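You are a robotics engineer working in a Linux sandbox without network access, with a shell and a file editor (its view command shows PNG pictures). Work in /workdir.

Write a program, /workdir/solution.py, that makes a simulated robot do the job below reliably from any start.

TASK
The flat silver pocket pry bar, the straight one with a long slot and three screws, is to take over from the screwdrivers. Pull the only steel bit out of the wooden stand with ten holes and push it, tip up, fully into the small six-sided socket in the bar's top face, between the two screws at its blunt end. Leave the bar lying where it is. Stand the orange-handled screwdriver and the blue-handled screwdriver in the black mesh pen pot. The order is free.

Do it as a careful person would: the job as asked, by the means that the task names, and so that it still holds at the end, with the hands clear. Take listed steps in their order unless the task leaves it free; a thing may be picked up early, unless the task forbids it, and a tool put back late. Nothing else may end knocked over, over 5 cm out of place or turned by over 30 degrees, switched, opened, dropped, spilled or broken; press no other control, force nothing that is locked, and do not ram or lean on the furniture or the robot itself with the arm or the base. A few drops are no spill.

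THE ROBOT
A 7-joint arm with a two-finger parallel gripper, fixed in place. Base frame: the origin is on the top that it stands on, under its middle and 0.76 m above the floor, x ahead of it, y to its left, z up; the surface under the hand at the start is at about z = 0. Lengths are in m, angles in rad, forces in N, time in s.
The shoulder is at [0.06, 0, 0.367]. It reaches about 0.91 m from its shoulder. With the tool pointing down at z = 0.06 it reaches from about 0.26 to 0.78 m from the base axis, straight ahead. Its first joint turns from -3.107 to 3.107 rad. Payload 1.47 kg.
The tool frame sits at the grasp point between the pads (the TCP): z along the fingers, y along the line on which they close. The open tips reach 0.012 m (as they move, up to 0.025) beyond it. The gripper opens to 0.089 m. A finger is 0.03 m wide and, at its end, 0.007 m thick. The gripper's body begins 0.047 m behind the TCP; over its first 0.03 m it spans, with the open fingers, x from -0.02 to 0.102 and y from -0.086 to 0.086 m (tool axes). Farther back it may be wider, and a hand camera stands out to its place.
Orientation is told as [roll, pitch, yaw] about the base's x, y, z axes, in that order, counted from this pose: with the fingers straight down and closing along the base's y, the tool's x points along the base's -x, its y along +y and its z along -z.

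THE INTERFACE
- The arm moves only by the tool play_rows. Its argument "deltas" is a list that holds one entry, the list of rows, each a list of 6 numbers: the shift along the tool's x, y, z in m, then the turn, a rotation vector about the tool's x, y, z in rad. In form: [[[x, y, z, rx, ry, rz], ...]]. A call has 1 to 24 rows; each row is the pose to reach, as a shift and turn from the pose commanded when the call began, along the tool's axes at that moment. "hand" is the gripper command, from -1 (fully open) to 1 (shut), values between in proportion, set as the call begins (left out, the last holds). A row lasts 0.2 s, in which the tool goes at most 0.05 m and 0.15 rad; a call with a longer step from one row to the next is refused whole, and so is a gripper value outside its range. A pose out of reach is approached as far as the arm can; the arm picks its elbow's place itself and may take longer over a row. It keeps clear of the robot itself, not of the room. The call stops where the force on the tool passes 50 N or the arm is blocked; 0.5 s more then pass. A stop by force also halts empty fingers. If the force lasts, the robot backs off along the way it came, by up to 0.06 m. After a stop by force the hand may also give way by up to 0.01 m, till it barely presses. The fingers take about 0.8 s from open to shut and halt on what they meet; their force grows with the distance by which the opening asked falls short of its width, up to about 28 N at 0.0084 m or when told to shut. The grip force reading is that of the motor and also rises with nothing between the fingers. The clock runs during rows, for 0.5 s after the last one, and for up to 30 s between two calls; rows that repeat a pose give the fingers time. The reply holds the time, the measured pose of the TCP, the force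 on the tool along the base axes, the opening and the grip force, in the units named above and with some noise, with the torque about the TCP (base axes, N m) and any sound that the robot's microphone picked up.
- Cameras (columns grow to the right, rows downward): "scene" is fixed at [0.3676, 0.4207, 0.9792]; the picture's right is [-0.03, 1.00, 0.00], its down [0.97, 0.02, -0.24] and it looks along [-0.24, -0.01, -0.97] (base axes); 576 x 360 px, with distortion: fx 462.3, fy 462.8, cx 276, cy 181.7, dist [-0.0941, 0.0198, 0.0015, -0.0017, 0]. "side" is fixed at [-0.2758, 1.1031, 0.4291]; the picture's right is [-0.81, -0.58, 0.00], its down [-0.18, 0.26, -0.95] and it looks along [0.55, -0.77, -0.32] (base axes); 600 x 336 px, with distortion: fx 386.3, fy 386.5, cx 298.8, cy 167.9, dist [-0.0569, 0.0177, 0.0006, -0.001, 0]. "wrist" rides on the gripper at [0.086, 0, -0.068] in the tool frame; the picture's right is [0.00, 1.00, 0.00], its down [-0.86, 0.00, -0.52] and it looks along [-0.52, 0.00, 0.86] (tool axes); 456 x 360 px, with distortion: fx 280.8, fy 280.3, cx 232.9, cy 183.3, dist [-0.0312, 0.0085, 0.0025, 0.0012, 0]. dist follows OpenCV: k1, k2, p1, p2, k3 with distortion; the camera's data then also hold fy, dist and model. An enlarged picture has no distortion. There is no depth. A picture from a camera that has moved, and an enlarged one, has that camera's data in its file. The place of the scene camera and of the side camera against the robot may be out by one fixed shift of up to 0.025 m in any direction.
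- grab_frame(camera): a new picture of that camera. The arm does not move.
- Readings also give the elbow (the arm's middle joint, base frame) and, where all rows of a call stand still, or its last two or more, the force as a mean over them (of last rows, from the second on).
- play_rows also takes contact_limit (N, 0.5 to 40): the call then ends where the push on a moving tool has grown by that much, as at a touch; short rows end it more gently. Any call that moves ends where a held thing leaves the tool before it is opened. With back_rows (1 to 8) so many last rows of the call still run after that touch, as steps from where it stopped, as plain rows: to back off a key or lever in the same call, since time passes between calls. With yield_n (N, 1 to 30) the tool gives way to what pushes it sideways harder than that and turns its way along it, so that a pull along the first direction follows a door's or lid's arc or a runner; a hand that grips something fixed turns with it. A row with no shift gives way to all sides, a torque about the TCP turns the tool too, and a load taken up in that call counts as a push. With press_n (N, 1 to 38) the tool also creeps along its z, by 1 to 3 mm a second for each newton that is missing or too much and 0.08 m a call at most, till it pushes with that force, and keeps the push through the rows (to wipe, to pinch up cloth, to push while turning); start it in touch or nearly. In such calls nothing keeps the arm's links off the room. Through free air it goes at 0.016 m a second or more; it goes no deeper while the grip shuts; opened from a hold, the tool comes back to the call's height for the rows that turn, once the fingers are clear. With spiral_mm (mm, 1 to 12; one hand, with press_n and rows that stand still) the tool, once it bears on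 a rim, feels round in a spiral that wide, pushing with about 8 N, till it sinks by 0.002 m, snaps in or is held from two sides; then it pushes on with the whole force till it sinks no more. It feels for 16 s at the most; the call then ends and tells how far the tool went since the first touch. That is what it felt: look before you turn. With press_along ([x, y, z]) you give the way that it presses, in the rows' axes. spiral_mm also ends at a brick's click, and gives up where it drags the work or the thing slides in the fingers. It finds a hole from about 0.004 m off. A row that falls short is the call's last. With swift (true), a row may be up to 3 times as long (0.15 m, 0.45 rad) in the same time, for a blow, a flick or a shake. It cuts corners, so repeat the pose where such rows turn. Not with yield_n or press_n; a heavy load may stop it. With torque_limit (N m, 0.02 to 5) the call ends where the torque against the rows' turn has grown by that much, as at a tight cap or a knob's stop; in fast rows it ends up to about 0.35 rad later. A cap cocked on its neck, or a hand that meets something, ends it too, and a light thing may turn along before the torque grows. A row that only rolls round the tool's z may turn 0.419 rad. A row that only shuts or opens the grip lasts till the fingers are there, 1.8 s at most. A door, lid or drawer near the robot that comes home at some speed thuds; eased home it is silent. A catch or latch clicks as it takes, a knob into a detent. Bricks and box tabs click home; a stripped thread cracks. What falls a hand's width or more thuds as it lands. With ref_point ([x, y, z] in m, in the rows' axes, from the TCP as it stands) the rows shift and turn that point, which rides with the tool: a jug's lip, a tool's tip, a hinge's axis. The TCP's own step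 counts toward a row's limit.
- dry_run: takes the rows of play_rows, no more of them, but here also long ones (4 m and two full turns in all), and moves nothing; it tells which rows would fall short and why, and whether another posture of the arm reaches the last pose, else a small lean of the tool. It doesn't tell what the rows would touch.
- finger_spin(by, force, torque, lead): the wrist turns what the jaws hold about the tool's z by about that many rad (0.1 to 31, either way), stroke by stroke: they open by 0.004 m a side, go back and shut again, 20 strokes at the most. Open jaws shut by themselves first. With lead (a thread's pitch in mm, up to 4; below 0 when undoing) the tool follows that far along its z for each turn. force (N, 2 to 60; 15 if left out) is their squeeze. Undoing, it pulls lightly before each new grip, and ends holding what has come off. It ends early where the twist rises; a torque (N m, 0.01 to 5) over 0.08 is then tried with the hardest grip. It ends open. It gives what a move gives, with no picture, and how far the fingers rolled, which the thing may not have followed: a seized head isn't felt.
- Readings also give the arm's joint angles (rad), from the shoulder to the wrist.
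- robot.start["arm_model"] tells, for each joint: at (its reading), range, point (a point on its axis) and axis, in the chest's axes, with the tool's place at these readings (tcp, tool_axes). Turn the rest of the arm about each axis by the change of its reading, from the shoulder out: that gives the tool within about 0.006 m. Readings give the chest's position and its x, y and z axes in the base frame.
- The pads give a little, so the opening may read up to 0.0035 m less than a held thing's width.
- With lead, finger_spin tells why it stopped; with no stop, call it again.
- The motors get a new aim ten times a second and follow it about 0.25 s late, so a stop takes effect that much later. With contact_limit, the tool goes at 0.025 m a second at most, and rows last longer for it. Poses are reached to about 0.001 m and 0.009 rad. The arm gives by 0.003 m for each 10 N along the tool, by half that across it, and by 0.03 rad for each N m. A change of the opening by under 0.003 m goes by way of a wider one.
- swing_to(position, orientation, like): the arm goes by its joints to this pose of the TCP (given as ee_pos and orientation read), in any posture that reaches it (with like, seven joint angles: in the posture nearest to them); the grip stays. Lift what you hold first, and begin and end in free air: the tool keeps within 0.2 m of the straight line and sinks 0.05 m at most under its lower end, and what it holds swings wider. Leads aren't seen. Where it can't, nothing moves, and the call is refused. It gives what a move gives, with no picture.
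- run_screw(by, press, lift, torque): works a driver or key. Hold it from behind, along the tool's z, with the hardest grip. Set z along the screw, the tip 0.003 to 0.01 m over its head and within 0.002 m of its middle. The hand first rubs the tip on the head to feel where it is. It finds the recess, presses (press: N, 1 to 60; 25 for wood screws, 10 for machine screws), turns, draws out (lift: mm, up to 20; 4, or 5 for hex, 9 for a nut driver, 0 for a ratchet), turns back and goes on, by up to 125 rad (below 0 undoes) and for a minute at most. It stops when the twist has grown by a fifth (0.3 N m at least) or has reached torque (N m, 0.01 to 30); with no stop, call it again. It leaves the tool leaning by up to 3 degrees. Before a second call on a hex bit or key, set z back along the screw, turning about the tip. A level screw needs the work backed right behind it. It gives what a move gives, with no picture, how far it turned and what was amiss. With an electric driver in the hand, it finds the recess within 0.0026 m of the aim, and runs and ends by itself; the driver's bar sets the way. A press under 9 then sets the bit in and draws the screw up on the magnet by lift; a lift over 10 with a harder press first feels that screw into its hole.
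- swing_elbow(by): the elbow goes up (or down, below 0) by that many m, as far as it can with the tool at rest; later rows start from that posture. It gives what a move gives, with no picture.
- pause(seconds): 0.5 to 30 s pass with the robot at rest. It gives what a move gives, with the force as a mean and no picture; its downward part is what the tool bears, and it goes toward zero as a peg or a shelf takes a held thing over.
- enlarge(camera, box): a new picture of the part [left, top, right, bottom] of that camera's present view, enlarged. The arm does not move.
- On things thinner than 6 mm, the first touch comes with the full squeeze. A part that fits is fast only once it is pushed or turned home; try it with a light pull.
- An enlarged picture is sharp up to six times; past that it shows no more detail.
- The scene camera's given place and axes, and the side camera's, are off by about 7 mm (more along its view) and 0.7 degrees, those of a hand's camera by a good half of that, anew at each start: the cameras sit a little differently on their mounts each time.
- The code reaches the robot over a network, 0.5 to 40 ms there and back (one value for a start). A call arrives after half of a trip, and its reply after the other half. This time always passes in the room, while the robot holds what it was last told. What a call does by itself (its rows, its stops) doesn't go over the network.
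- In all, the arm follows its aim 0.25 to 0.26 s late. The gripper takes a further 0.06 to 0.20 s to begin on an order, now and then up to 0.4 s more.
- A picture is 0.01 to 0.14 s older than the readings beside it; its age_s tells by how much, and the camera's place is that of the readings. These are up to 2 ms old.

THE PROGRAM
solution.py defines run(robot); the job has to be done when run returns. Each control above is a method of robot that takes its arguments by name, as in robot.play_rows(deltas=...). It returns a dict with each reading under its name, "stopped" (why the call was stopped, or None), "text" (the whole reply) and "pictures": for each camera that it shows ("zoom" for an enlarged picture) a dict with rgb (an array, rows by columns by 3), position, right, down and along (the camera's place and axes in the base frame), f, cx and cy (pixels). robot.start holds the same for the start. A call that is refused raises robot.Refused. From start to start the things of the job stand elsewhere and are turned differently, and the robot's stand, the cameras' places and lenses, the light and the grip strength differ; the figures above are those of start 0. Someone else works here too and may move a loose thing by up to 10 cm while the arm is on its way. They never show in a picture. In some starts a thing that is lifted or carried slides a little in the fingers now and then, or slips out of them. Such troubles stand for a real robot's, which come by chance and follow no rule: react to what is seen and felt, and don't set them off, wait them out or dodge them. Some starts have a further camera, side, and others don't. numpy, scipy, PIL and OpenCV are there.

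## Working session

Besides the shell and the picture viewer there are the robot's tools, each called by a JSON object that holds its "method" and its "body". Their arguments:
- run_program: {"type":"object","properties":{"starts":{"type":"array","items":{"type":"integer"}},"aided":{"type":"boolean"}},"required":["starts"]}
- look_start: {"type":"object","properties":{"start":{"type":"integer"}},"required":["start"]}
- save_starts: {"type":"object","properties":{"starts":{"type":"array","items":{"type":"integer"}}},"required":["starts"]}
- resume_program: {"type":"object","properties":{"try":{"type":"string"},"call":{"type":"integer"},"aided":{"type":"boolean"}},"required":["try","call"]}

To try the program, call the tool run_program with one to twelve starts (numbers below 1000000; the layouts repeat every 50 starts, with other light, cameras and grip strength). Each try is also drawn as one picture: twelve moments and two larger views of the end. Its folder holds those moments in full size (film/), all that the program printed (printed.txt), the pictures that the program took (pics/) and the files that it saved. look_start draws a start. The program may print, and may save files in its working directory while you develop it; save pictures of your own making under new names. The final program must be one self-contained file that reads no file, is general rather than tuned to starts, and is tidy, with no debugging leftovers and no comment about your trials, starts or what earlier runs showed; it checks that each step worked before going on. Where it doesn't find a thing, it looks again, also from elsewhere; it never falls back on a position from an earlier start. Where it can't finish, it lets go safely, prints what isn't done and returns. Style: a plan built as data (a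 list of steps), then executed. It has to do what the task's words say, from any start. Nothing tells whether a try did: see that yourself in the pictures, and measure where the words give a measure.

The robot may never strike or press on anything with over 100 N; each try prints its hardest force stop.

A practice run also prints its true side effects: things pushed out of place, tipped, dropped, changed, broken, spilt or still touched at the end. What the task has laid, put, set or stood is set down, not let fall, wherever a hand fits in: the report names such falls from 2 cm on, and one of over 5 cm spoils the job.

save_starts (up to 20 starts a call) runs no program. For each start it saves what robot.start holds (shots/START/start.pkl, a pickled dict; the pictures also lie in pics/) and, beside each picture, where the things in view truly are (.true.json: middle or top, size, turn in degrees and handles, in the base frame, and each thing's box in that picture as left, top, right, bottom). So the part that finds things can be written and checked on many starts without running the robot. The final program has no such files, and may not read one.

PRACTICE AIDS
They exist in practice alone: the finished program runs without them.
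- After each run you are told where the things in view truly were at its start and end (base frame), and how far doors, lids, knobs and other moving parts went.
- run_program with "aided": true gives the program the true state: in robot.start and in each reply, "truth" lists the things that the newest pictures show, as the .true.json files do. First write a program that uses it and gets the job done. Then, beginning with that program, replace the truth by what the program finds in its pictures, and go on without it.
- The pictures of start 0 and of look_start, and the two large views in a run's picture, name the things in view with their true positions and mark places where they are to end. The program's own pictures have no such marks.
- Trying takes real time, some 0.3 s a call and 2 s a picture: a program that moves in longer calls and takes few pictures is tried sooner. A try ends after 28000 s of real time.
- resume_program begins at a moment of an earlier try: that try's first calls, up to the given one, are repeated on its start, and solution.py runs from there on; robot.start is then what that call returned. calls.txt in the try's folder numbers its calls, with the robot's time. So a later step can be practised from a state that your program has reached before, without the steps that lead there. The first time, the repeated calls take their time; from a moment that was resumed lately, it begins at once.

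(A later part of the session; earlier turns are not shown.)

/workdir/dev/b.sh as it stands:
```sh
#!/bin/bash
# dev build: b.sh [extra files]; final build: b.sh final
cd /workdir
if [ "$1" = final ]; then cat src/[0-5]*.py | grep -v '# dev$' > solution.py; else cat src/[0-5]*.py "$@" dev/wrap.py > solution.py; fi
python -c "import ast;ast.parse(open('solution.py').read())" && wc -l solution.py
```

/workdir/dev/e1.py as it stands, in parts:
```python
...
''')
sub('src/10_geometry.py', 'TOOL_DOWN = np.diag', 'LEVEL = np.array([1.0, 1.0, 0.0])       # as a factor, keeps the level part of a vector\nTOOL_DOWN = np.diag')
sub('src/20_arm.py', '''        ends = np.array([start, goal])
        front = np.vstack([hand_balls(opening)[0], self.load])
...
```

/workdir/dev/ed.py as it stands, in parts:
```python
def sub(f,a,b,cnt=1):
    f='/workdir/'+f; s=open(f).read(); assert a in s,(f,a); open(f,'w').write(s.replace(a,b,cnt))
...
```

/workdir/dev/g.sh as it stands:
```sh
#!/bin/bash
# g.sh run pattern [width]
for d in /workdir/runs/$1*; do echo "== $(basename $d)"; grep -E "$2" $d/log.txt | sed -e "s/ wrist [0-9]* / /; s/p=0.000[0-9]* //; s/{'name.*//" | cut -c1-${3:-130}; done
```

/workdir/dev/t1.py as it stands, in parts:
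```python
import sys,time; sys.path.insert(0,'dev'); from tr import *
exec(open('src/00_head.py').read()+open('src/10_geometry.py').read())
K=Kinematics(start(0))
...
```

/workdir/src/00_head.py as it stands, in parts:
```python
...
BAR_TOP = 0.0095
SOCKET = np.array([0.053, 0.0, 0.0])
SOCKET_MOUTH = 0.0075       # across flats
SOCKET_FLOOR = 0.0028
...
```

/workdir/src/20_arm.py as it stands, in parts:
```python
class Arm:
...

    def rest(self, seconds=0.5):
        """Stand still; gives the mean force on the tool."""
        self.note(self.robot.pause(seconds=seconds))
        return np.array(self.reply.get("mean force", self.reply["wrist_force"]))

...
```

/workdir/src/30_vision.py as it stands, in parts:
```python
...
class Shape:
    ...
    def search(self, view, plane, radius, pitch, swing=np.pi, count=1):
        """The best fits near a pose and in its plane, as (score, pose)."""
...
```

View /tmp/a.png

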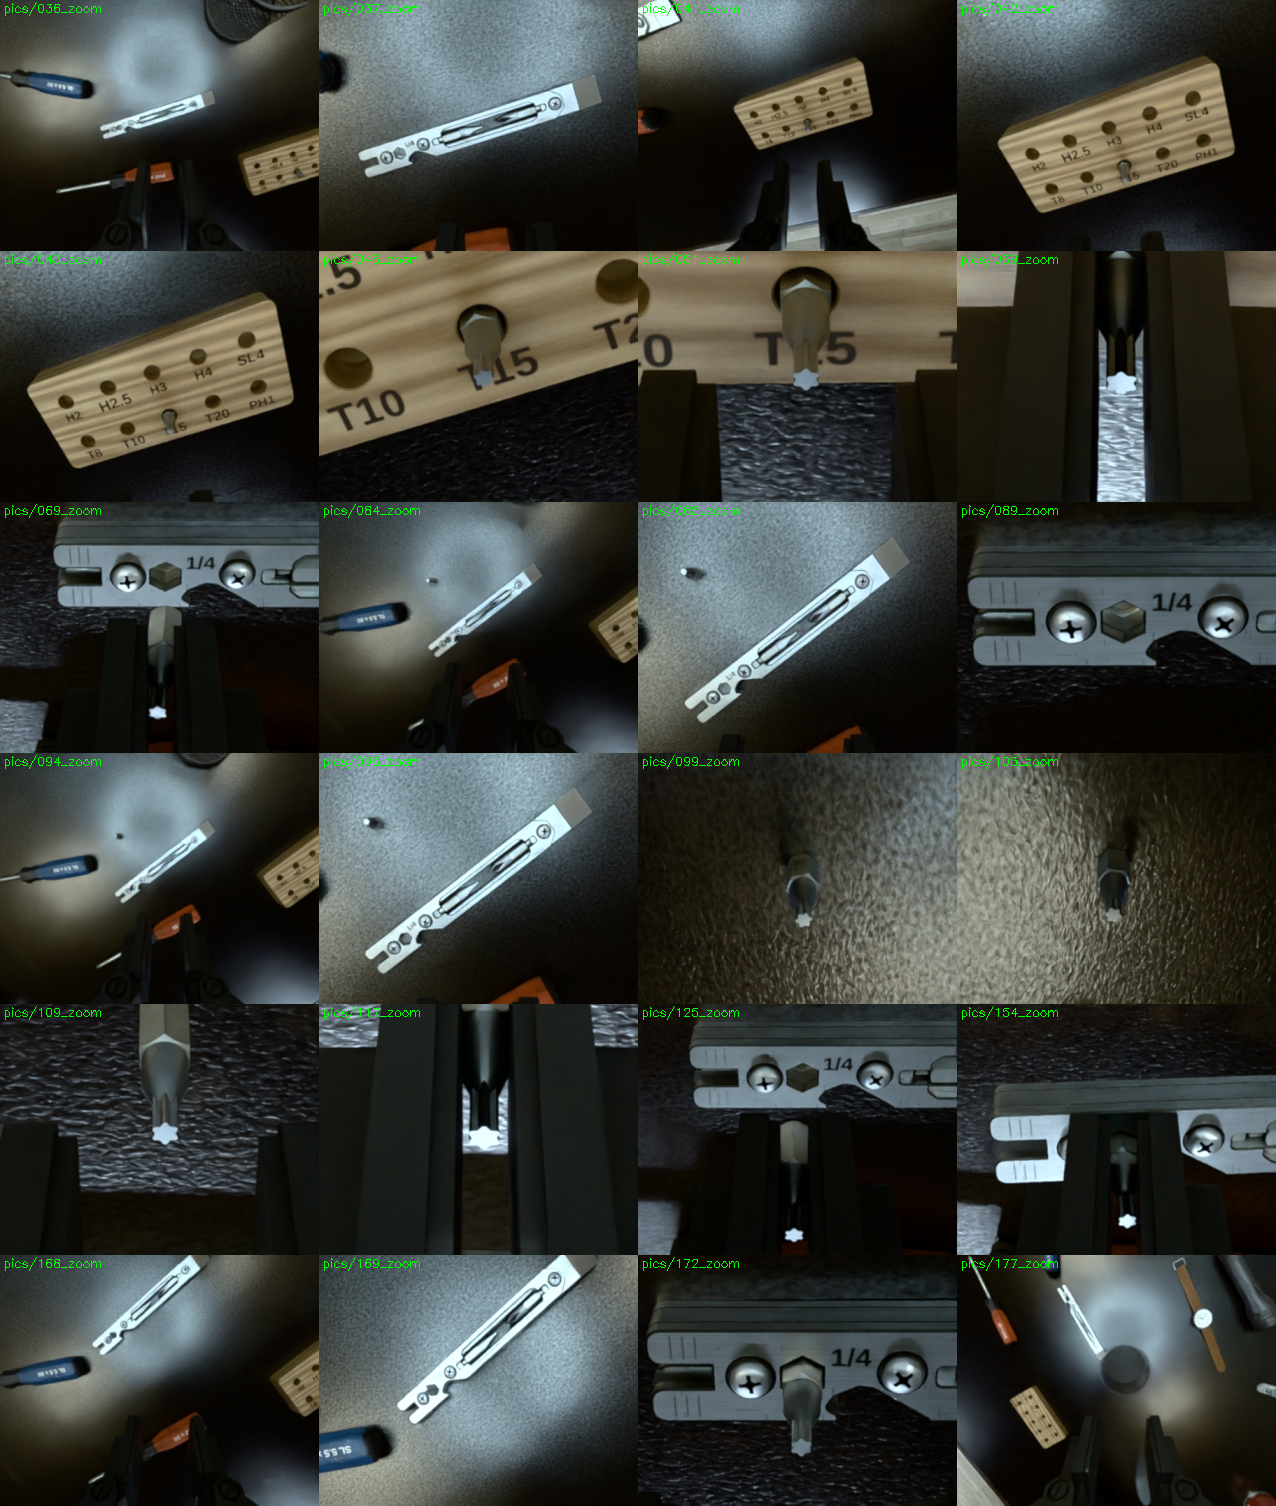

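```bash
cd /workdir && cp -r src dev/src_042 && cp solution.py dev/solution_042.py && dev/b.sh && cat dev/wrap.py | head -90; dev/g.sh 040 'RES (glide|pull|touch)' 120 | sed -n 1,40p
```

```text
1639 solution.py


# ---------------------------------------------------------------- development only
import pickle, time, functools
_T = {}; _N = [0]; _LOG = open('log.txt', 'w'); _t0 = time.time(); _VIEWS = []
_NAMES = {'stand': 'bit stand', 'bar': 'pocket pry bar', 'pot': 'pen pot', 'orange': 'cross screwdriver', 'blue': 'flat screwdriver'}
def log(*a):
    print('%4.0fs #%d' % (time.time() - _t0, _N[0]), *a, file=_LOG, flush=True)
def mm(v): return np.round(np.asarray(v) * 1000, 1).tolist()
def _truth(o):
    for t in o.get('truth') or []: _T[t['name']] = t
class Spy:
    def __init__(s, r): s.r = r; s.start = r.start; s.Refused = r.Refused; _truth(r.start)
    def __getattr__(s, k):
        def call(**kw):
            try: o = getattr(s.r, k)(**kw)
            except s.Refused as e: log('REFUSED', k, e); raise
            _truth(o)
            if k == 'enlarge': _N[0] += 1; s.last = o['pictures']['zoom']; s.truth = o.get('truth')
            elif k != 'dry_run':
                _PATH.append((_N[0], k, o['joint angles'], o['opening'], _PL[0].load.copy()))
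                log('  ', k, {a: b for a, b in kw.items() if a in ('hand', 'contact_limit', 'press_n', 'spiral_mm')}, 't=%.1f' % o['clock'], mm(o['ee_pos']), 'w=%.1f' % (o['opening'] * 1000), 'F', o.get('mean force', o['wrist_force']), (o['stopped'] or '')[:90], *[l for l in o['text'].split('\n') if 'sound' in l or 'hear' in l])
            return o
        return call
_shoot = Eyes.shoot
def shoot(self, points=None, camera='wrist'):
    v = _shoot(self, points, camera); r = self.arm.robot
    p = dict(r.last); cv2.imwrite('v%03d.png' % _N[0], p.pop('rgb')[..., ::-1])
    _VIEWS.append(dict(n=_N[0], pic=p, camera=camera, correction=self.corrections[camera].copy(), tool=self.arm.pose, things=dict(self.things), truth=r.truth, caller=__import__('sys')._getframe(1).f_code.co_name))
    pickle.dump(_VIEWS, open('views.pkl', 'wb')); v.n = _N[0]; v.name = camera
    return v
Eyes.shoot = shoot
_search = Shape.search
def search(self, view, plane, radius, pitch, swing=np.pi, count=1):
    fits = _search(self, view, plane, radius, pitch, swing, count)
    name = ([k for k, v in SHAPES.items() if v is self] + ['H' + k for k, v in HANDLES.items() if v is self] + [k for k, v in globals().items() if v is self])[0]
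    if name not in ('HOLE', 'UPRIGHT_BIT') and radius != 0.001:
        t = _T.get(_NAMES.get(name))
        if name == 'UPRIGHT_BIT': t = _T.get('size fifteen star bit')
        if name in ('LYING_BIT', 'BIT_ON_WOOD'): t = _T.get('size fifteen star bit')
        log('S', name, getattr(view, 'name', ''), getattr(view, 'n', ''), 'r=%g p=%g' % (radius, pitch), *['| %.2f %s %.1f%s' % (s, mm(F[:3, 3]), np.degrees(bearing(F[:3, 0])), ' err %s' % mm(F[:2, 3] - t['centre'][:2]) if t else '') for s, F in fits[:3]])
    return fits
Shape.search = search
_init = Snag.__init__
def snag(self, *a): _init(self, *a); log('SNAG', *a)
Snag.__init__ = snag
_PATH = []; _PL = []
_pinit = Planner.__init__
def pinit(self, *a): _pinit(self, *a); _PL.append(self)
Planner.__init__ = pinit
_run = run
def run(robot):
    try: _run(Spy(robot))
    finally: pickle.dump((_PATH, {k: v for k, v in robot.start.items() if k != 'pictures'}), open('path.pkl', 'wb')); print('real %.0fs, %d pictures' % (time.time() - _t0, _N[0]))
== 040_start70
 190s #24 RES touch [-2.2, -0.6, 0.6] cos 1.0
 194s #24 RES glide [2.8, -0.4, -1.2] [-0.  0.  0.] 1
 196s #24 RES glide [3.4, -0.7, -1.8] [ 0.07 -0.07 -0.  ] 2
 198s #24 RES glide [3.9, -0.7, -3.3] [ 0.07 -0.07 -0.  ] 2
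 201s #24 RES glide [4.3, -0.7, -6.6] [ 0.07 -0.07 -0.  ] 2
 203s #24 RES glide [6.7, -0.7, -6.9] [-0.  0.  0.] 12
 206s #24 RES glide [0.1, 0.0, -6.8] [-0.  0.  0.] 1
 211s #24 RES pull 1.26 [-1.0, -0.8, 2.2]
== 040_start71
 216s #30 RES touch [-2.4, -0.1, 0.2] cos 1.0
 220s #30 RES glide [1.7, -0.2, -1.1] [-0.  0.  0.] 1
 222s #30 RES glide [2.5, -0.2, -2.1] [ 0.1 -0.  -0. ] 2
 225s #30 RES glide [2.2, -0.1, -3.5] [ 0.1 -0.  -0. ] 2
 227s #30 RES glide [3.3, 0.4, -6.7] [ 0.1 -0.  -0. ] 2
 229s #30 RES glide [3.6, 0.3, -6.8] [-0.  0.  0.] 12
 232s #30 RES glide [0.4, -0.2, -6.7] [-0.  0.  0.] 1
 238s #30 RES pull 2.25 [-0.3, -0.9, 2.3]
== 040_start72
 243s #34 RES touch [-2.7, -0.5, 1.1] cos 1.0
 246s #34 RES glide [2.1, -1.0, -0.3] [-0.  0.  0.] 1
 249s #34 RES glide [3.0, -0.8, -0.3] [-0.  0.  0.] 1
 251s #34 RES glide [4.1, -0.8, -0.6] [-0.  0.  0.] 1
 253s #34 RES glide [4.9, -0.6, -1.2] [ 0.1 -0.  -0. ] 2
 256s #34 RES glide [5.5, -1.6, -2.8] [ 0.1 -0.  -0. ] 2
 258s #34 RES glide [6.1, -1.0, -6.2] [ 0.1 -0.  -0. ] 2
 259s #34 RES glide [6.5, -1.3, -6.1] [-0.  0.  0.] 12
 262s #34 RES glide [0.2, -0.1, -5.8] [-0.  0.  0.] 1
 268s #34 RES pull 1.41 [-0.1, -0.2, 3.4]
== 040_start73
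 182s #24 RES touch [-3.1, -0.2, 0.6] cos 0.5
 185s #24 RES glide [0.5, -0.2, -1.1] [-0. -0.  0.] 1
 188s #24 RES glide [1.9, -0.3, -2.3] [ 0.05  0.08 -0.  ] 2
 190s #24 RES glide [1.8, 0.1, -3.9] [ 0.05  0.08 -0.  ] 2
 192s #24 RES glide [1.5, -1.3, -6.4] [ 0.05  0.08 -0.  ] 2
 194s #24 RES glide [2.2, -3.1, -6.6] [-0. -0.  0.] 12
 197s #24 RES glide [-0.1, 0.2, -6.4] [-0. -0.  0.] 1
 204s #24 RES pull 0.52 [0.0, -0.5, 3.2]
== 040_start74
 183s #24 RES touch [-2.5, -0.3, 0.6] cos 1.0
```

{"method": "run_program", "body": {"starts": [100,110], "aided": true}}

```text
start 100: the program ran to its end; ended at 405 s after 289 calls; force stops 0; side effects: none; picture: runs/043_start100/film.png
truly, at the start (base frame, m): size fifteen star bit middle [0.081, 0.4, 0.023], turned 0.0 degrees; pry bar side socket top [0.217, 0.603, 0.003], turned -92.0 degrees; cross screwdriver middle [0.149, 0.638, 0.011], turned 81.0 degrees; pen pot middle [0.306, 0.411, 0.049], turned 83.0 degrees; flat screwdriver middle [0.318, 0.696, 0.011], turned 60.0 degrees; bit stand middle [0.094, 0.4, 0.01], turned -90.0 degrees; cross bit middle [0.214, 0.526, 0.006], turned -92.0 degrees; pocket pry bar middle [0.215, 0.55, 0.004], turned -92.0 degrees; pry bar cover plate middle [0.216, 0.562, 0.008], turned -92.0 degrees; flat bit middle [0.216, 0.561, 0.006], turned -92.0 degrees
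truly, at the end (base frame, m): size fifteen star bit middle [0.216, 0.603, 0.015], turned -21.0 degrees; pry bar side socket top [0.216, 0.603, 0.003], turned -94.0 degrees; cross screwdriver middle [0.318, 0.41, 0.077], turned 155.0 degrees; pen pot middle [0.307, 0.41, 0.049], turned 83.0 degrees; flat screwdriver middle [0.296, 0.413, 0.078], turned -32.0 degrees; tip-end screw middle [0.21, 0.502, 0.007], turned -94.0 degrees; wristwatch middle [0.484, 0.41, 0.005], turned -93.0 degrees; cross bit middle [0.211, 0.527, 0.006], turned -94.0 degrees; pocket pry bar middle [0.213, 0.55, 0.004], turned -94.0 degrees; pry bar cover plate middle [0.214, 0.562, 0.008], turned -94.0 degrees; flat bit middle [0.213, 0.561, 0.006], turned -94.0 degrees; notch screw middle [0.216, 0.587, 0.007], turned -94.0 degrees; threadlocker cap middle [0.535, 0.22, 0.067], turned -80.0 degrees; bit stand middle [0.094, 0.4, 0.01], turned -90.0 degrees; torch middle [0.574, 0.42, 0.022], turned -86.0 degrees; threadlocker stick middle [0.535, 0.22, 0.034], turned -80.0 degrees
seat the bit in the pry bar's socket: the bit has shifted in the fingers
stand the blue screwdriver in the pot: the fingers did not get the blue
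real 371s, 83 pictures

start 110: the program ran to its end; ended at 326 s after 236 calls; force stops 0; side effects: none; picture: runs/043_start110/film.png
truly, at the start (base frame, m): size fifteen star bit middle [0.028, 0.45, 0.023], turned 0.0 degrees; pry bar side socket top [0.164, 0.653, 0.003], turned -92.0 degrees; cross screwdriver middle [0.161, 0.794, 0.011], turned 47.0 degrees; pen pot middle [0.285, 0.446, 0.049], turned 59.0 degrees; flat screwdriver middle [0.315, 0.614, 0.011], turned 83.0 degrees; bit stand middle [0.041, 0.45, 0.01], turned -90.0 degrees; cross bit middle [0.161, 0.576, 0.006], turned -92.0 degrees; pocket pry bar middle [0.162, 0.6, 0.004], turned -92.0 degrees; flat bit middle [0.162, 0.611, 0.006], turned -92.0 degrees; pry bar cover plate middle [0.162, 0.612, 0.008], turned -92.0 degrees
truly, at the end (base frame, m): size fifteen star bit middle [0.163, 0.652, 0.015], turned -21.0 degrees; pry bar side socket top [0.163, 0.652, 0.003], turned -92.0 degrees; cross screwdriver middle [0.274, 0.45, 0.077], turned -26.0 degrees; pen pot middle [0.283, 0.448, 0.049], turned 60.0 degrees; flat screwdriver middle [0.294, 0.451, 0.079], turned -180.0 degrees; wristwatch middle [0.431, 0.46, 0.005], turned -93.0 degrees; tip-end screw middle [0.159, 0.551, 0.007], turned -92.0 degrees; cross bit middle [0.16, 0.576, 0.006], turned -92.0 degrees; pocket pry bar middle [0.161, 0.6, 0.004], turned -92.0 degrees; pry bar cover plate middle [0.161, 0.612, 0.008], turned -92.0 degrees; flat bit middle [0.161, 0.61, 0.006], turned -92.0 degrees; torch middle [0.521, 0.47, 0.022], turned -86.0 degrees; notch screw middle [0.163, 0.636, 0.007], turned -92.0 degrees; socket-end screw middle [0.163, 0.661, 0.007], turned -92.0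 degrees; bunch of keys middle [0.451, 0.64, 0.003], turned -60.0 degrees; bit stand middle [0.042, 0.45, 0.01], turned -90.0 degrees
truly, parts that move: calliper slide slides from 0 (shut) to 100 (open) mm: -0 at the start, -0 to -0 on the way, -0 at the end
real 317s, 75 pictures
```

```bash
cd /workdir && sed -n 103,128p runs/042_start100/calls.txt | tr '\n' ';' ; cat > solution.py <<'EOF'
import numpy as np
from scipy.spatial.transform import Rotation
def show(tag, o):
    print(tag, np.round(np.array(o['ee_pos'])*1000,1), np.round(o['orientation'],3), 'w', o['opening'], 'F', o.get('mean force', o['wrist_force']), 'T', o['wrist_torque'], o['stopped'])
def truth(robot):
    o = robot.grab_frame(camera='wrist')
    for t in o.get('truth') or []:
        if t['name'] in ('size fifteen star bit', 'pry bar side socket', 'pocket pry bar', 'tip-end screw'):
            print('   ', t['name'], {k: v for k, v in t.items() if k in ('centre', 'top', 'foot_top_z', 'tilt', 'tilt_deg')})
def run(robot):
    show('start', robot.start); truth(robot)
    z = np.zeros((3, 6)).tolist()
    show('pause', robot.pause(seconds=1.5))
    show('grip', robot.play_rows(deltas=[z], hand=1.0))
    show('grip', robot.play_rows(deltas=[z]))
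    show('pause', robot.pause(seconds=1.5)); truth(robot)
    for i in range(6):
        show('rise', robot.play_rows(deltas=[[[0, 0, -0.0005 * (k + 1), 0, 0, 0] for k in range(3)]]))
        show('pause', robot.pause(seconds=1.5)); truth(robot)
EOF
```

```text
103 131.6 s pause;104 131.6 s enlarge;105 133.0 s play_rows;106 133.9 s play_rows;107 134.8 s play_rows;108 135.8 s play_rows;109 137.8 s play_rows;110 143.2 s play_rows;111 146.1 s play_rows;112 149.0 s play_rows;113 151.9 s play_rows;114 154.5 s play_rows;115 155.8 s play_rows;116 158.7 s play_rows;117 160.0 s play_rows;118 162.1 s pause;119 163.6 s play_rows;120 164.7 s play_rows;121 166.6 s play_rows;122 168.7 s pause;123 170.4 s play_rows;124 172.9 s play_rows;125 175.2 s play_rows;126 177.3 s play_rows;127 178.3 s pause;128 178.3 s enlarge;
```

{"method": "resume_program", "body": {"try": "042_start100", "call": 117, "aided": true}}

```text
start 100: the program ran to its end; ended at 187 s after 24 calls; force stops 0; side effects: bit t15 is still touched; picture: runs/044_start100/film.png
truly, at the start (base frame, m): size fifteen star bit middle [0.081, 0.4, 0.023], turned 0.0 degrees; pry bar side socket top [0.217, 0.603, 0.003], turned -92.0 degrees; cross screwdriver middle [0.149, 0.638, 0.011], turned 81.0 degrees; pen pot middle [0.306, 0.411, 0.049], turned 83.0 degrees; flat screwdriver middle [0.318, 0.696, 0.011], turned 60.0 degrees; bit stand middle [0.094, 0.4, 0.01], turned -90.0 degrees; cross bit middle [0.214, 0.526, 0.006], turned -92.0 degrees; pocket pry bar middle [0.215, 0.55, 0.004], turned -92.0 degrees; pry bar cover plate middle [0.216, 0.562, 0.008], turned -92.0 degrees; flat bit middle [0.216, 0.561, 0.006], turned -92.0 degrees
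truly, at the end (base frame, m): size fifteen star bit middle [0.217, 0.604, 0.022], turned -91.0 degrees; pry bar side socket top [0.217, 0.604, 0.009], turned -91.0 degrees; cross screwdriver middle [0.149, 0.638, 0.011], turned 81.0 degrees; pen pot middle [0.306, 0.411, 0.049], turned 83.0 degrees; flat screwdriver middle [0.318, 0.696, 0.011], turned 60.0 degrees; notch screw middle [0.218, 0.588, 0.013], turned -91.0 degrees; pry bar cover plate middle [0.217, 0.563, 0.012], turned -91.0 degrees; flat bit middle [0.217, 0.562, 0.01], turned -91.0 degrees; pocket pry bar middle [0.216, 0.552, 0.007], turned -91.0 degrees; cross bit middle [0.216, 0.528, 0.007], turned -91.0 degrees; tip-end screw middle [0.216, 0.503, 0.008], turned -91.0 degrees; bit stand middle [0.094, 0.4, 0.01], turned -90.0 degrees; bunch of keys middle [0.504, 0.59, 0.003], turned -60.0 degrees; wristwatch middle [0.484, 0.41, 0.005], turned -93.0 degrees; wallet middle [0.534, 0.72, 0.009], turned -83.0 degrees; steel parts dish middle [0.234, 0.955, 0.021], turned -90.0 degrees
}
    pocket pry bar {'centre': [0.216, 0.55, 0.004], 'tilt': 0, 'foot_top_z': [0.0, 0.007]}
    tip-end screw {'centre': [0.216, 0.502, 0.007], 'tilt': 0, 'foot_top_z': [0.003, 0.012]}
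rise [216.3 603.7  41.9] [-1.000e-03  2.000e-03  3.105e+00] w 0.0057 F [-0.2, 0.1, -1.0] T [0.0, 0.0, 0.01] None
pause [216.6 603.3  42.1] [-1.000e-03  2.000e-03  3.105e+00] w 0.0057 F [-0.11, 0.16, -1.17] T [0.03, 0.0, 0.02] None
    size fifteen star bit {'centre': [0.217, 0.603, 0.017], 'tilt': 89, 'foot_top_z': [0.004, 0.03]}
    pry bar side socket {'top': [0.217, 0.603, 0.004]}
    pocket pry bar {'centre': [0.216, 0.551, 0.004], 'tilt': 1, 'foot_top_z': [0.0, 0.009]}
    tip-end screw {'centre': [0.216, 0.502, 0.007], 'tilt': 1, 'foot_top_z': [0.003, 0.012]}
rise [216.7 603.2  43.9] [-1.000e-03  2.000e-03  3.105e+00] w 0.0057 F [-0.5, 0.3, -0.8] T [0.02, -0.02, 0.0] None
pause [216.7 603.3  43.9] [-1.000e-03  2.000e-03  3.105e+00] w 0.0057 F [-0.04, -0.14, -1.17] T [0.03, -0.01, 0.02] None
    size fifteen star bit {'centre': [0.217, 0.603, 0.019], 'tilt': 88, 'foot_top_z': [0.006, 0.031]}
    pry bar side socket {'top': [0.217, 0.604, 0.006]}
    pocket pry bar {'centre': [0.216, 0.551, 0.005], 'tilt': 2, 'foot_top_z': [-0.001, 0.011]}
    tip-end screw {'centre': [0.216, 0.502, 0.007], 'tilt': 2, 'foot_top_z': [0.003, 0.012]}
rise [217.1 603.4  45. ] [-1.000e-03  2.000e-03  3.105e+00] w 0.0057 F [0.9, 0.6, -0.6] T [0.03, -0.01, -0.01] None
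pause [217.1 603.5  45. ] [-1.000e-03  2.000e-03  3.105e+00] w 0.0057 F [0.11, 0.07, -1.28] T [0.01, -0.01, 0.01] None
    size fifteen star bit {'centre': [0.217, 0.603, 0.02], 'tilt': 88, 'foot_top_z': [0.007, 0.033]}
    pry bar side socket {'top': [0.217, 0.604, 0.007]}
    pocket pry bar {'centre': [0.216, 0.551, 0.006], 'tilt': 2, 'foot_top_z': [-0.001, 0.013]}
    tip-end screw {'centre': [0.216, 0.502, 0.007], 'tilt': 2, 'foot_top_z': [0.003, 0.012]}
rise [216.8 603.3  47.1] [-1.000e-03  2.000e-03  3.105e+00] w 0.0057 F [0.0, -0.2, -0.6] T [0.04, -0.02, 0.02] None
pause [216.8 603.4  47. ] [-1.000e-03  2.000e-03  3.105e+00] w 0.0057 F [-0.12, -0.19, -1.09] T [0.02, -0.01, 0.02] None
    size fifteen star bit {'centre': [0.217, 0.604, 0.022], 'tilt': 87, 'foot_top_z': [0.009, 0.035]}
    pry bar side socket {'top': [0.217, 0.604, 0.009]}
    pocket pry bar {'centre': [0.216, 0.552, 0.007], 'tilt': 3, 'foot_top_z': [-0.001, 0.015]}
    tip-end screw {'centre': [0.216, 0.503, 0.008], 'tilt': 3, 'foot_top_z': [0.003, 0.012]}
```

```bash
cd /workdir && head -24 runs/044_start100/printed.txt | cut -c1-170; echo; for r in 038 039 040; do dev/g.sh $r 'RES pull' 100 | grep -v == | awk '{print $5, $8}' | tr '\n' ';'; done
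```

```text
start [215.9 602.8  37.5] [0.000e+00 2.000e-03 3.105e+00] w 0.0179 F [0.18, 0.01, 0.41] T [0.02, -0.01, -0.02] None
    size fifteen star bit {'centre': [0.217, 0.603, 0.015], 'tilt': 90, 'foot_top_z': [0.003, 0.028]}
    pry bar side socket {'top': [0.217, 0.603, 0.003]}
    pocket pry bar {'centre': [0.216, 0.55, 0.004], 'tilt': 0, 'foot_top_z': [0.0, 0.007]}
    tip-end screw {'centre': [0.215, 0.501, 0.007], 'tilt': 0, 'foot_top_z': [0.003, 0.012]}
pause [215.9 602.8  37.5] [0.000e+00 2.000e-03 3.105e+00] w 0.0179 F [-0.15, 0.0, 0.09] T [0.0, 0.04, -0.01] None
grip [215.9 602.8  37.5] [0.000e+00 2.000e-03 3.105e+00] w 0.0056 F [-0.06, 0.09, 0.0] T [-0.01, -0.02, -0.01] None
grip [215.9 602.8  37.5] [0.000e+00 2.000e-03 3.105e+00] w 0.0056 F [0.06, 0.1, -0.22] T [-0.02, -0.03, -0.03] None
pause [215.9 602.8  37.5] [0.000e+00 2.000e-03 3.105e+00] w 0.0056 F [-0.29, 0.2, 0.04] T [0.01, -0.02, -0.03] None
    size fifteen star bit {'centre': [0.217, 0.603, 0.015], 'tilt': 90, 'foot_top_z': [0.003, 0.028]}
    pry bar side socket {'top': [0.217, 0.603, 0.003]}
    pocket pry bar {'centre': [0.216, 0.55, 0.004], 'tilt': 0, 'foot_top_z': [0.0, 0.007]}
    tip-end screw {'centre': [0.216, 0.501, 0.007], 'tilt': 0, 'foot_top_z': [0.003, 0.012]}
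rise [216.1 602.5  38.5] [-1.000e-03  2.000e-03  3.105e+00] w 0.0056 F [0.1, 0.3, -1.8] T [0.07, 0.0, -0.01] None
pause [216.  602.5  38.5] [-1.000e-03  2.000e-03  3.105e+00] w 0.0056 F [0.04, 0.02, -1.06] T [-0.02, 0.0, 0.04] None
    size fifteen star bit {'centre': [0.217, 0.602, 0.016], 'tilt': 90, 'foot_top_z': [0.004, 0.029]}
    pry bar side socket {'top': [0.217, 0.603, 0.003]}
    pocket pry bar {'centre': [0.216, 0.55, 0.004], 'tilt': 0, 'foot_top_z': [0.0, 0.008]}
    tip-end screw {'centre': [0.216, 0.501, 0.007], 'tilt': 0, 'foot_top_z': [0.003, 0.012]}
rise [216.7 603.2  40.7] [-1.000e-03  2.000e-03  3.105e+00] w 0.0057 F [0.0, -0.3, -0.1] T [-0.01, -0.01, 0.01] None
pause [216.6 603.1  40.6] [-1.000e-03  2.000e-03  3.105e+00] w 0.0057 F [0.29, 0.63, 0.85] T [0.03, -0.02, 0.01] None
    size fifteen star bit {'centre': [0.217, 0.603, 0.015], 'tilt': 90, 'foot_top_z': [0.003, 0.028]}
    pry bar side socket {'top': [0.217, 0.603, 0.003]}
    pocket pry bar {'centre': [0.216, 0.55, 0.004], 'tilt': 0, 'foot_top_z': [0.0, 0.007]}

1.16 1.9];1.11 2.7];3.29 2.5];1.60 2.7];1.63 2.7];0.99 2.6];1.21 2.4];2.99 2.6];1.35 2.2];1.05 2.3];1.17 3.1];1.32 2.4];4.45 1.6];0.88 2.8];1.62 1.7];1.48 3.0];2.21 2.9];1.17 2.9];3.42 2.6];0.80 3.1];1.39 2.5];2.09 2.5];1.26 2.2];2.25 2.3];1.41 3.4];0.52 3.2];1.44 2.8];3.00 1.9];1.52 2.3];1.21 2.6];2.16 2.3];1.85 2.5];1.06 1.9];1.22 2.2];
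```

```bash
cd /workdir && cat > dev/t40.py <<'EOF'
import re,glob,numpy as np
for f in sorted(glob.glob('runs/040_*/log.txt'))+sorted(glob.glob('runs/039_*/log.txt'))[:6]:
    E=[];B=[]
    for l in open(f):
        m=re.search(r'pause \{\} t=([\d.]+) \[(.*?)\] w=([\d.]+) F \[(.*?)\]',l)
        if not m: continue
        t=float(m[1]);w=float(m[3]);F=eval('['+m[4]+']');p=eval('['+m[2]+']')
        if 4<w<9 and p[2]>48: B.append(F[2])
        elif w>28 or 16<w<19: E.append((t,F[2]))
    E=np.array(E); n=len(E)
    print(f.split('/')[1], n, 'mean %.2f sd %.2f'%(E[:,1].mean(),E[:,1].std()), 'first %.2f last %.2f'%(E[:n//3,1].mean(),E[-n//3:,1].mean()), 'min %.2f'%E[:,1].min(), 'bit', B)
EOF
python dev/t40.py; for r in 02 03 04; do for f in runs/${r}*/log.txt; do n=$(grep -c 'RES touch' $f); m=$(grep -c 'RES pull' $f); [ "$n" -gt 1 -o "$m" -gt 1 ] && echo $f touches $n pulls $m; done; done 2>/dev/null
```

```text
040_start70 35 mean 0.03 sd 0.14 first -0.02 last 0.07 min -0.27 bit [0.06]
040_start71 33 mean 0.08 sd 0.28 first 0.18 last 0.07 min -0.19 bit [0.03]
040_start72 42 mean 0.01 sd 0.11 first -0.00 last 0.00 min -0.21 bit [0.18, -0.11, -0.2]
040_start73 36 mean 0.01 sd 0.13 first -0.03 last 0.07 min -0.34 bit [-0.18]
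040_start74 45 mean 0.01 sd 0.18 first 0.08 last -0.07 min -0.36 bit [-0.12]
040_start75 37 mean 0.03 sd 0.34 first 0.09 last 0.02 min -0.36 bit [0.27]
040_start76 35 mean 0.02 sd 0.14 first 0.07 last 0.04 min -0.22 bit [0.11]
040_start77 36 mean 0.01 sd 0.14 first 0.02 last 0.00 min -0.35 bit [-0.3]
040_start78 36 mean 0.06 sd 0.16 first 0.12 last 0.04 min -0.26 bit [0.12]
040_start80 36 mean -0.03 sd 0.19 first 0.04 last -0.08 min -0.33 bit [-0.24]
040_start82 36 mean 0.04 sd 0.13 first -0.00 last 0.04 min -0.27 bit [-0.14]
040_start84 40 mean -0.00 sd 0.11 first -0.06 last 0.01 min -0.23 bit [-0.08]
039_start50 37 mean -0.05 sd 0.15 first 0.02 last -0.10 min -0.48 bit [-0.07]
039_start51 36 mean 0.03 sd 0.14 first -0.02 last 0.06 min -0.21 bit [0.15]
039_start54 36 mean 0.09 sd 0.56 first 0.28 last 0.06 min -0.31 bit [0.01]
039_start55 36 mean -0.03 sd 0.15 first -0.05 last -0.07 min -0.30 bit [-0.16]
039_start56 35 mean 0.03 sd 0.14 first 0.08 last -0.01 min -0.36 bit [0.04]
039_start58 37 mean -0.04 sd 0.17 first 0.04 last -0.07 min -0.34 bit [-0.13]
runs/030_start14/log.txt touches 1 pulls 4
runs/030_start15/log.txt touches 1 pulls 4
runs/030_start16/log.txt touches 1 pulls 4
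runs/033_start34/log.txt touches 2 pulls 1
runs/035_start29/log.txt touches 3 pulls 1
runs/038_start17/log.txt touches 2 pulls 1
```

```bash
cd /workdir && for f in runs/038*/log.txt runs/039*/log.txt runs/040*/log.txt; do grep -B5 'RES pull' $f | grep -E 'pause|RES pull' | sed -E 's/.*pause.* F \[.*, (.*)\].*/\1/; s/.*RES pull ([0-9.-]+) .*, (.*)\]/(\2 mm);/' | tr '\n' ' '; done; echo; grep -E 'RES (touch|glide|pull)|SNAG' runs/035_start29/log.txt | cut -c1-100 | head -30; grep -E 'RES (touch|glide|pull)|SNAG' runs/038_start17/log.txt | cut -c1-100 | head -16
```

```text
-0.13 -1.29 (1.9 mm); 0.46 -0.65 (2.7 mm); 2.03 -1.26 (2.5 mm); 0.22 -1.38 (2.7 mm); -0.06 -1.69 (2.7 mm); -0.08 -1.07 (2.6 mm); -0.14 -1.35 (2.4 mm); 1.71 -1.28 (2.6 mm); -0.02 -1.37 (2.2 mm); -0.11 -1.16 (2.3 mm); -0.15 -1.32 (3.1 mm); -0.02 -1.34 (2.4 mm); 3.3 -1.15 (1.6 mm); -0.23 -1.11 (2.8 mm); 0.41 -1.21 (1.7 mm); 0.14 -1.34 (3.0 mm); 1.19 -1.02 (2.9 mm); 0.05 -1.12 (2.9 mm); 2.63 -0.79 (2.6 mm); -0.06 -0.86 (3.1 mm); 0.04 -1.35 (2.5 mm); 1.13 -0.96 (2.5 mm); -0.07 -1.33 (2.2 mm); 1.49 -0.76 (2.3 mm); -0.04 -1.45 (3.4 mm); -0.11 -0.63 (3.2 mm); 0.42 -1.02 (2.8 mm); 1.81 -1.19 (1.9 mm); 0.06 -1.46 (2.3 mm); -0.06 -1.27 (2.6 mm); 0.6 -1.56 (2.3 mm); 0.87 -0.98 (2.5 mm); 0.02 -1.04 (1.9 mm); 0.07 -1.15 (2.2 mm); 
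 146s #26 SNAG the bit has shifted in the fingers
 224s #38 SNAG the upright bit slipped out of the fingers
 442s #83 RES touch [-2.4, 0.5, 5.5] cos 0.5
 445s #83 RES glide [1.4, 1.2, 4.6] [-0. -0.  0.] 1
 447s #83 RES glide [2.8, 1.2, 4.6] [-0. -0.  0.] 1
 449s #83 RES glide [5.1, 1.3, 4.6] [-0. -0.  0.] 1
 452s #83 RES glide [5.9, 1.2, 4.4] [ 0.05  0.08 -0.  ] 2
 454s #83 RES glide [5.8, 1.0, 4.5] [ 0.05  0.08 -0.  ] 2
 456s #83 RES glide [6.5, 1.1, 4.8] [ 0.05  0.08 -0.  ] 2
 465s #84 RES touch [-2.0, 0.5, 5.6] cos 0.5
 468s #84 RES glide [2.7, 2.1, 4.9] [-0. -0.  0.] 1
 470s #84 RES glide [4.1, 1.6, 4.5] [-0. -0.  0.] 1
 472s #84 RES glide [5.0, 1.7, 4.5] [-0. -0.  0.] 1
 474s #84 RES glide [6.0, 1.3, 4.5] [ 0.05  0.09 -0.  ] 2
 476s #84 RES glide [6.4, 1.9, 4.9] [ 0.05  0.09 -0.  ] 2
 479s #84 RES glide [7.4, 2.0, 5.0] [ 0.05  0.09 -0.  ] 2
 482s #85 SNAG the bit has shifted in the fingers
 562s #104 SNAG the blue slipped out of the fingers
 679s #133 RES touch [-2.9, 0.3, 0.6] cos 0.5
 682s #133 RES glide [1.1, -0.2, -1.6] [-0. -0.  0.] 1
 685s #133 RES glide [2.1, -0.1, -2.6] [ 0.04  0.09 -0.  ] 2
 687s #133 RES glide [2.2, 0.3, -3.9] [ 0.04  0.09 -0.  ] 2
 689s #133 RES glide [2.2, -0.3, -6.5] [ 0.04  0.09 -0.  ] 2
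 691s #133 RES glide [2.9, -2.5, -6.5] [-0. -0.  0.] 12
 694s #133 RES glide [0.5, -0.0, -6.6] [-0. -0.  0.] 1
 700s #133 RES pull 1.10 [0.1, 0.4, 3.0]
 185s #31 RES touch [-2.6, 0.1, 1.4] cos 1.0
 188s #31 RES glide [1.8, -0.2, 0.6] [-0.  0.  0.] 1
 190s #31 RES glide [3.1, -0.5, 0.9] [-0.  0.  0.] 1
 192s #31 RES glide [5.1, -0.7, 0.7] [-0.  0.  0.] 1
 194s #31 RES glide [5.1, -0.2, 0.6] [ 0.1 -0.  -0. ] 2
 196s #31 RES glide [6.5, -0.2, 1.0] [ 0.1 -0.  -0. ] 2
 199s #31 RES glide [6.5, -0.2, 1.0] [ 0.1 -0.  -0. ] 2
 202s #32 SNAG the bit has shifted in the fingers
 275s #45 RES touch [-3.2, -0.6, 1.3] cos 1.0
 278s #45 RES glide [0.8, -0.9, -0.3] [-0.  0.  0.] 1
 281s #45 RES glide [2.2, -0.7, -0.4] [-0.  0.  0.] 1
 283s #45 RES glide [3.9, -0.7, -0.5] [-0.  0.  0.] 1
 285s #45 RES glide [5.4, -0.2, -1.3] [ 0.1 -0.  -0. ] 2
 287s #45 RES glide [5.6, 0.0, -3.4] [ 0.1 -0.  -0. ] 2
 290s #45 RES glide [6.1, -0.3, -6.0] [ 0.1 -0.  -0. ] 2
 292s #45 RES glide [8.0, -0.4, -6.2] [-0.  0.  0.] 12
```

```bash
cd /workdir && cat dev/ed.py && python - <<'EOF'
import sys; sys.path.insert(0,'dev')
from ed import sub
sub('src/00_head.py', '''SOCKET = np.array([0.053, 0.0, 0.0])
''', '''BAR_PULL = 0.55             # least force on a hand that lifts the bar's blunt end
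SOCKET = np.array([0.053, 0.0, 0.0])
''')
import re
s=open('src/20_arm.py').read() if 'def rest' in open('src/20_arm.py').read() else None
print([f for f in ('src/10_geometry.py','src/20_arm.py') if 'def rest' in open(f).read()])
EOF
grep -n "\.rest(" src/*.py; grep -n "def rest" -A4 src/*.py; grep -n "release(" src/*.py; sed -n '/def release/,/def descend/p;/def recover/,$p' src/45_hand.py
```

```text
def sub(f,a,b,cnt=1):
    f='/workdir/'+f; s=open(f).read(); assert a in s,(f,a); open(f,'w').write(s.replace(a,b,cnt))
def between(f,a,b,new):
    f='/workdir/'+f; s=open(f).read(); i=s.index(a); j=s.index(b,i) if b else len(s); open(f,'w').write(s[:i]+new+s[j:])
['src/20_arm.py']
src/40_eyes.py:48:        self.arm.rest()
src/40_eyes.py:191:        self.arm.rest()
src/40_eyes.py:197:        self.arm.rest()
src/45_hand.py:129:        self.arm.rest()
src/50_job.py:100:        self.arm.rest()
src/50_job.py:140:        self.arm.rest()
src/50_job.py:216:        unloaded, seat = self.arm.rest(1.5), self.arm.pose
src/50_job.py:219:        pull = (unloaded - self.arm.rest(1.5))[2]
src/50_job.py:231:        self.arm.rest()
src/20_arm.py:63:    def rest(self, seconds=0.5):
src/20_arm.py-64-        """Stand still; gives the mean force on the tool."""
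src/20_arm.py-65-        self.note(self.robot.pause(seconds=seconds))
src/20_arm.py-66-        return np.array(self.reply.get("mean force", self.reply["wrist_force"]))
src/20_arm.py-67-
src/45_hand.py:45:    def release(self, name, place):
src/45_hand.py:125:        self.release(self.held.name, self.set_down([spots[i] for _, i, _ in handy], [cost for cost, _, _ in handy]))
src/50_job.py:64:            self.hand.release("upright bit", level(foot, STAND_TOP, bearing(stance[:3, 1]) + np.pi / 2))
src/50_job.py:167:                return self.hand.release("bar", shifted(self.things["bar"], self.home - socket[:3, 3]))
src/50_job.py:303:        self.hand.release(name + " in pot", end @ self.hand.held.pose)
    def release(self, name, place):
        """Let go of the held thing, which then goes by a name at a pose, and draw the fingers back."""
        self.arm.grip(self.held.grip.opening)
        self.forget()
        self.things[name] = place
        self.arm.move(approach(self.arm.pose)[0], 0.008)

    def descend(self, target):
    def recover(self):
        """After a snag: get clear of the table, with nothing in the hand."""
        self.arm.rest()
        if self.held and not self.lost():
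            load = placed(self.arm.pose, self.planner.load)
            height = POT_HEIGHT + 0.02 if self.held.name in COLOURS and self.arm.pose[2, 3] > 0.09 else 0.04
            self.arm.rise(max(0.0, height - (load[:, 2] - load[:, 3]).min()), 0.008)
            with suppress(Snag):
                return self.put_down()
        if self.held and self.arm.opening > 0.001:      # it still hangs between the fingers, if only by a thin part
            self.arm.touch(shifted(self.arm.pose, -0.3 * UP), 0.003)
        if self.held:
            name, place = self.held.name, self.forget()
            if name in LEVELS:
                self.things[name] = level(place[:3, 3], LEVELS[name], bearing(place[:3, 0]))
        if self.arm.pose[2, 3] < 0.2:
            self.arm.grip(min(self.arm.opening + 0.012, FULL_OPEN))
            self.arm.move(approach(self.arm.pose)[1], 0.008)
            self.arm.rise(0.05)
```

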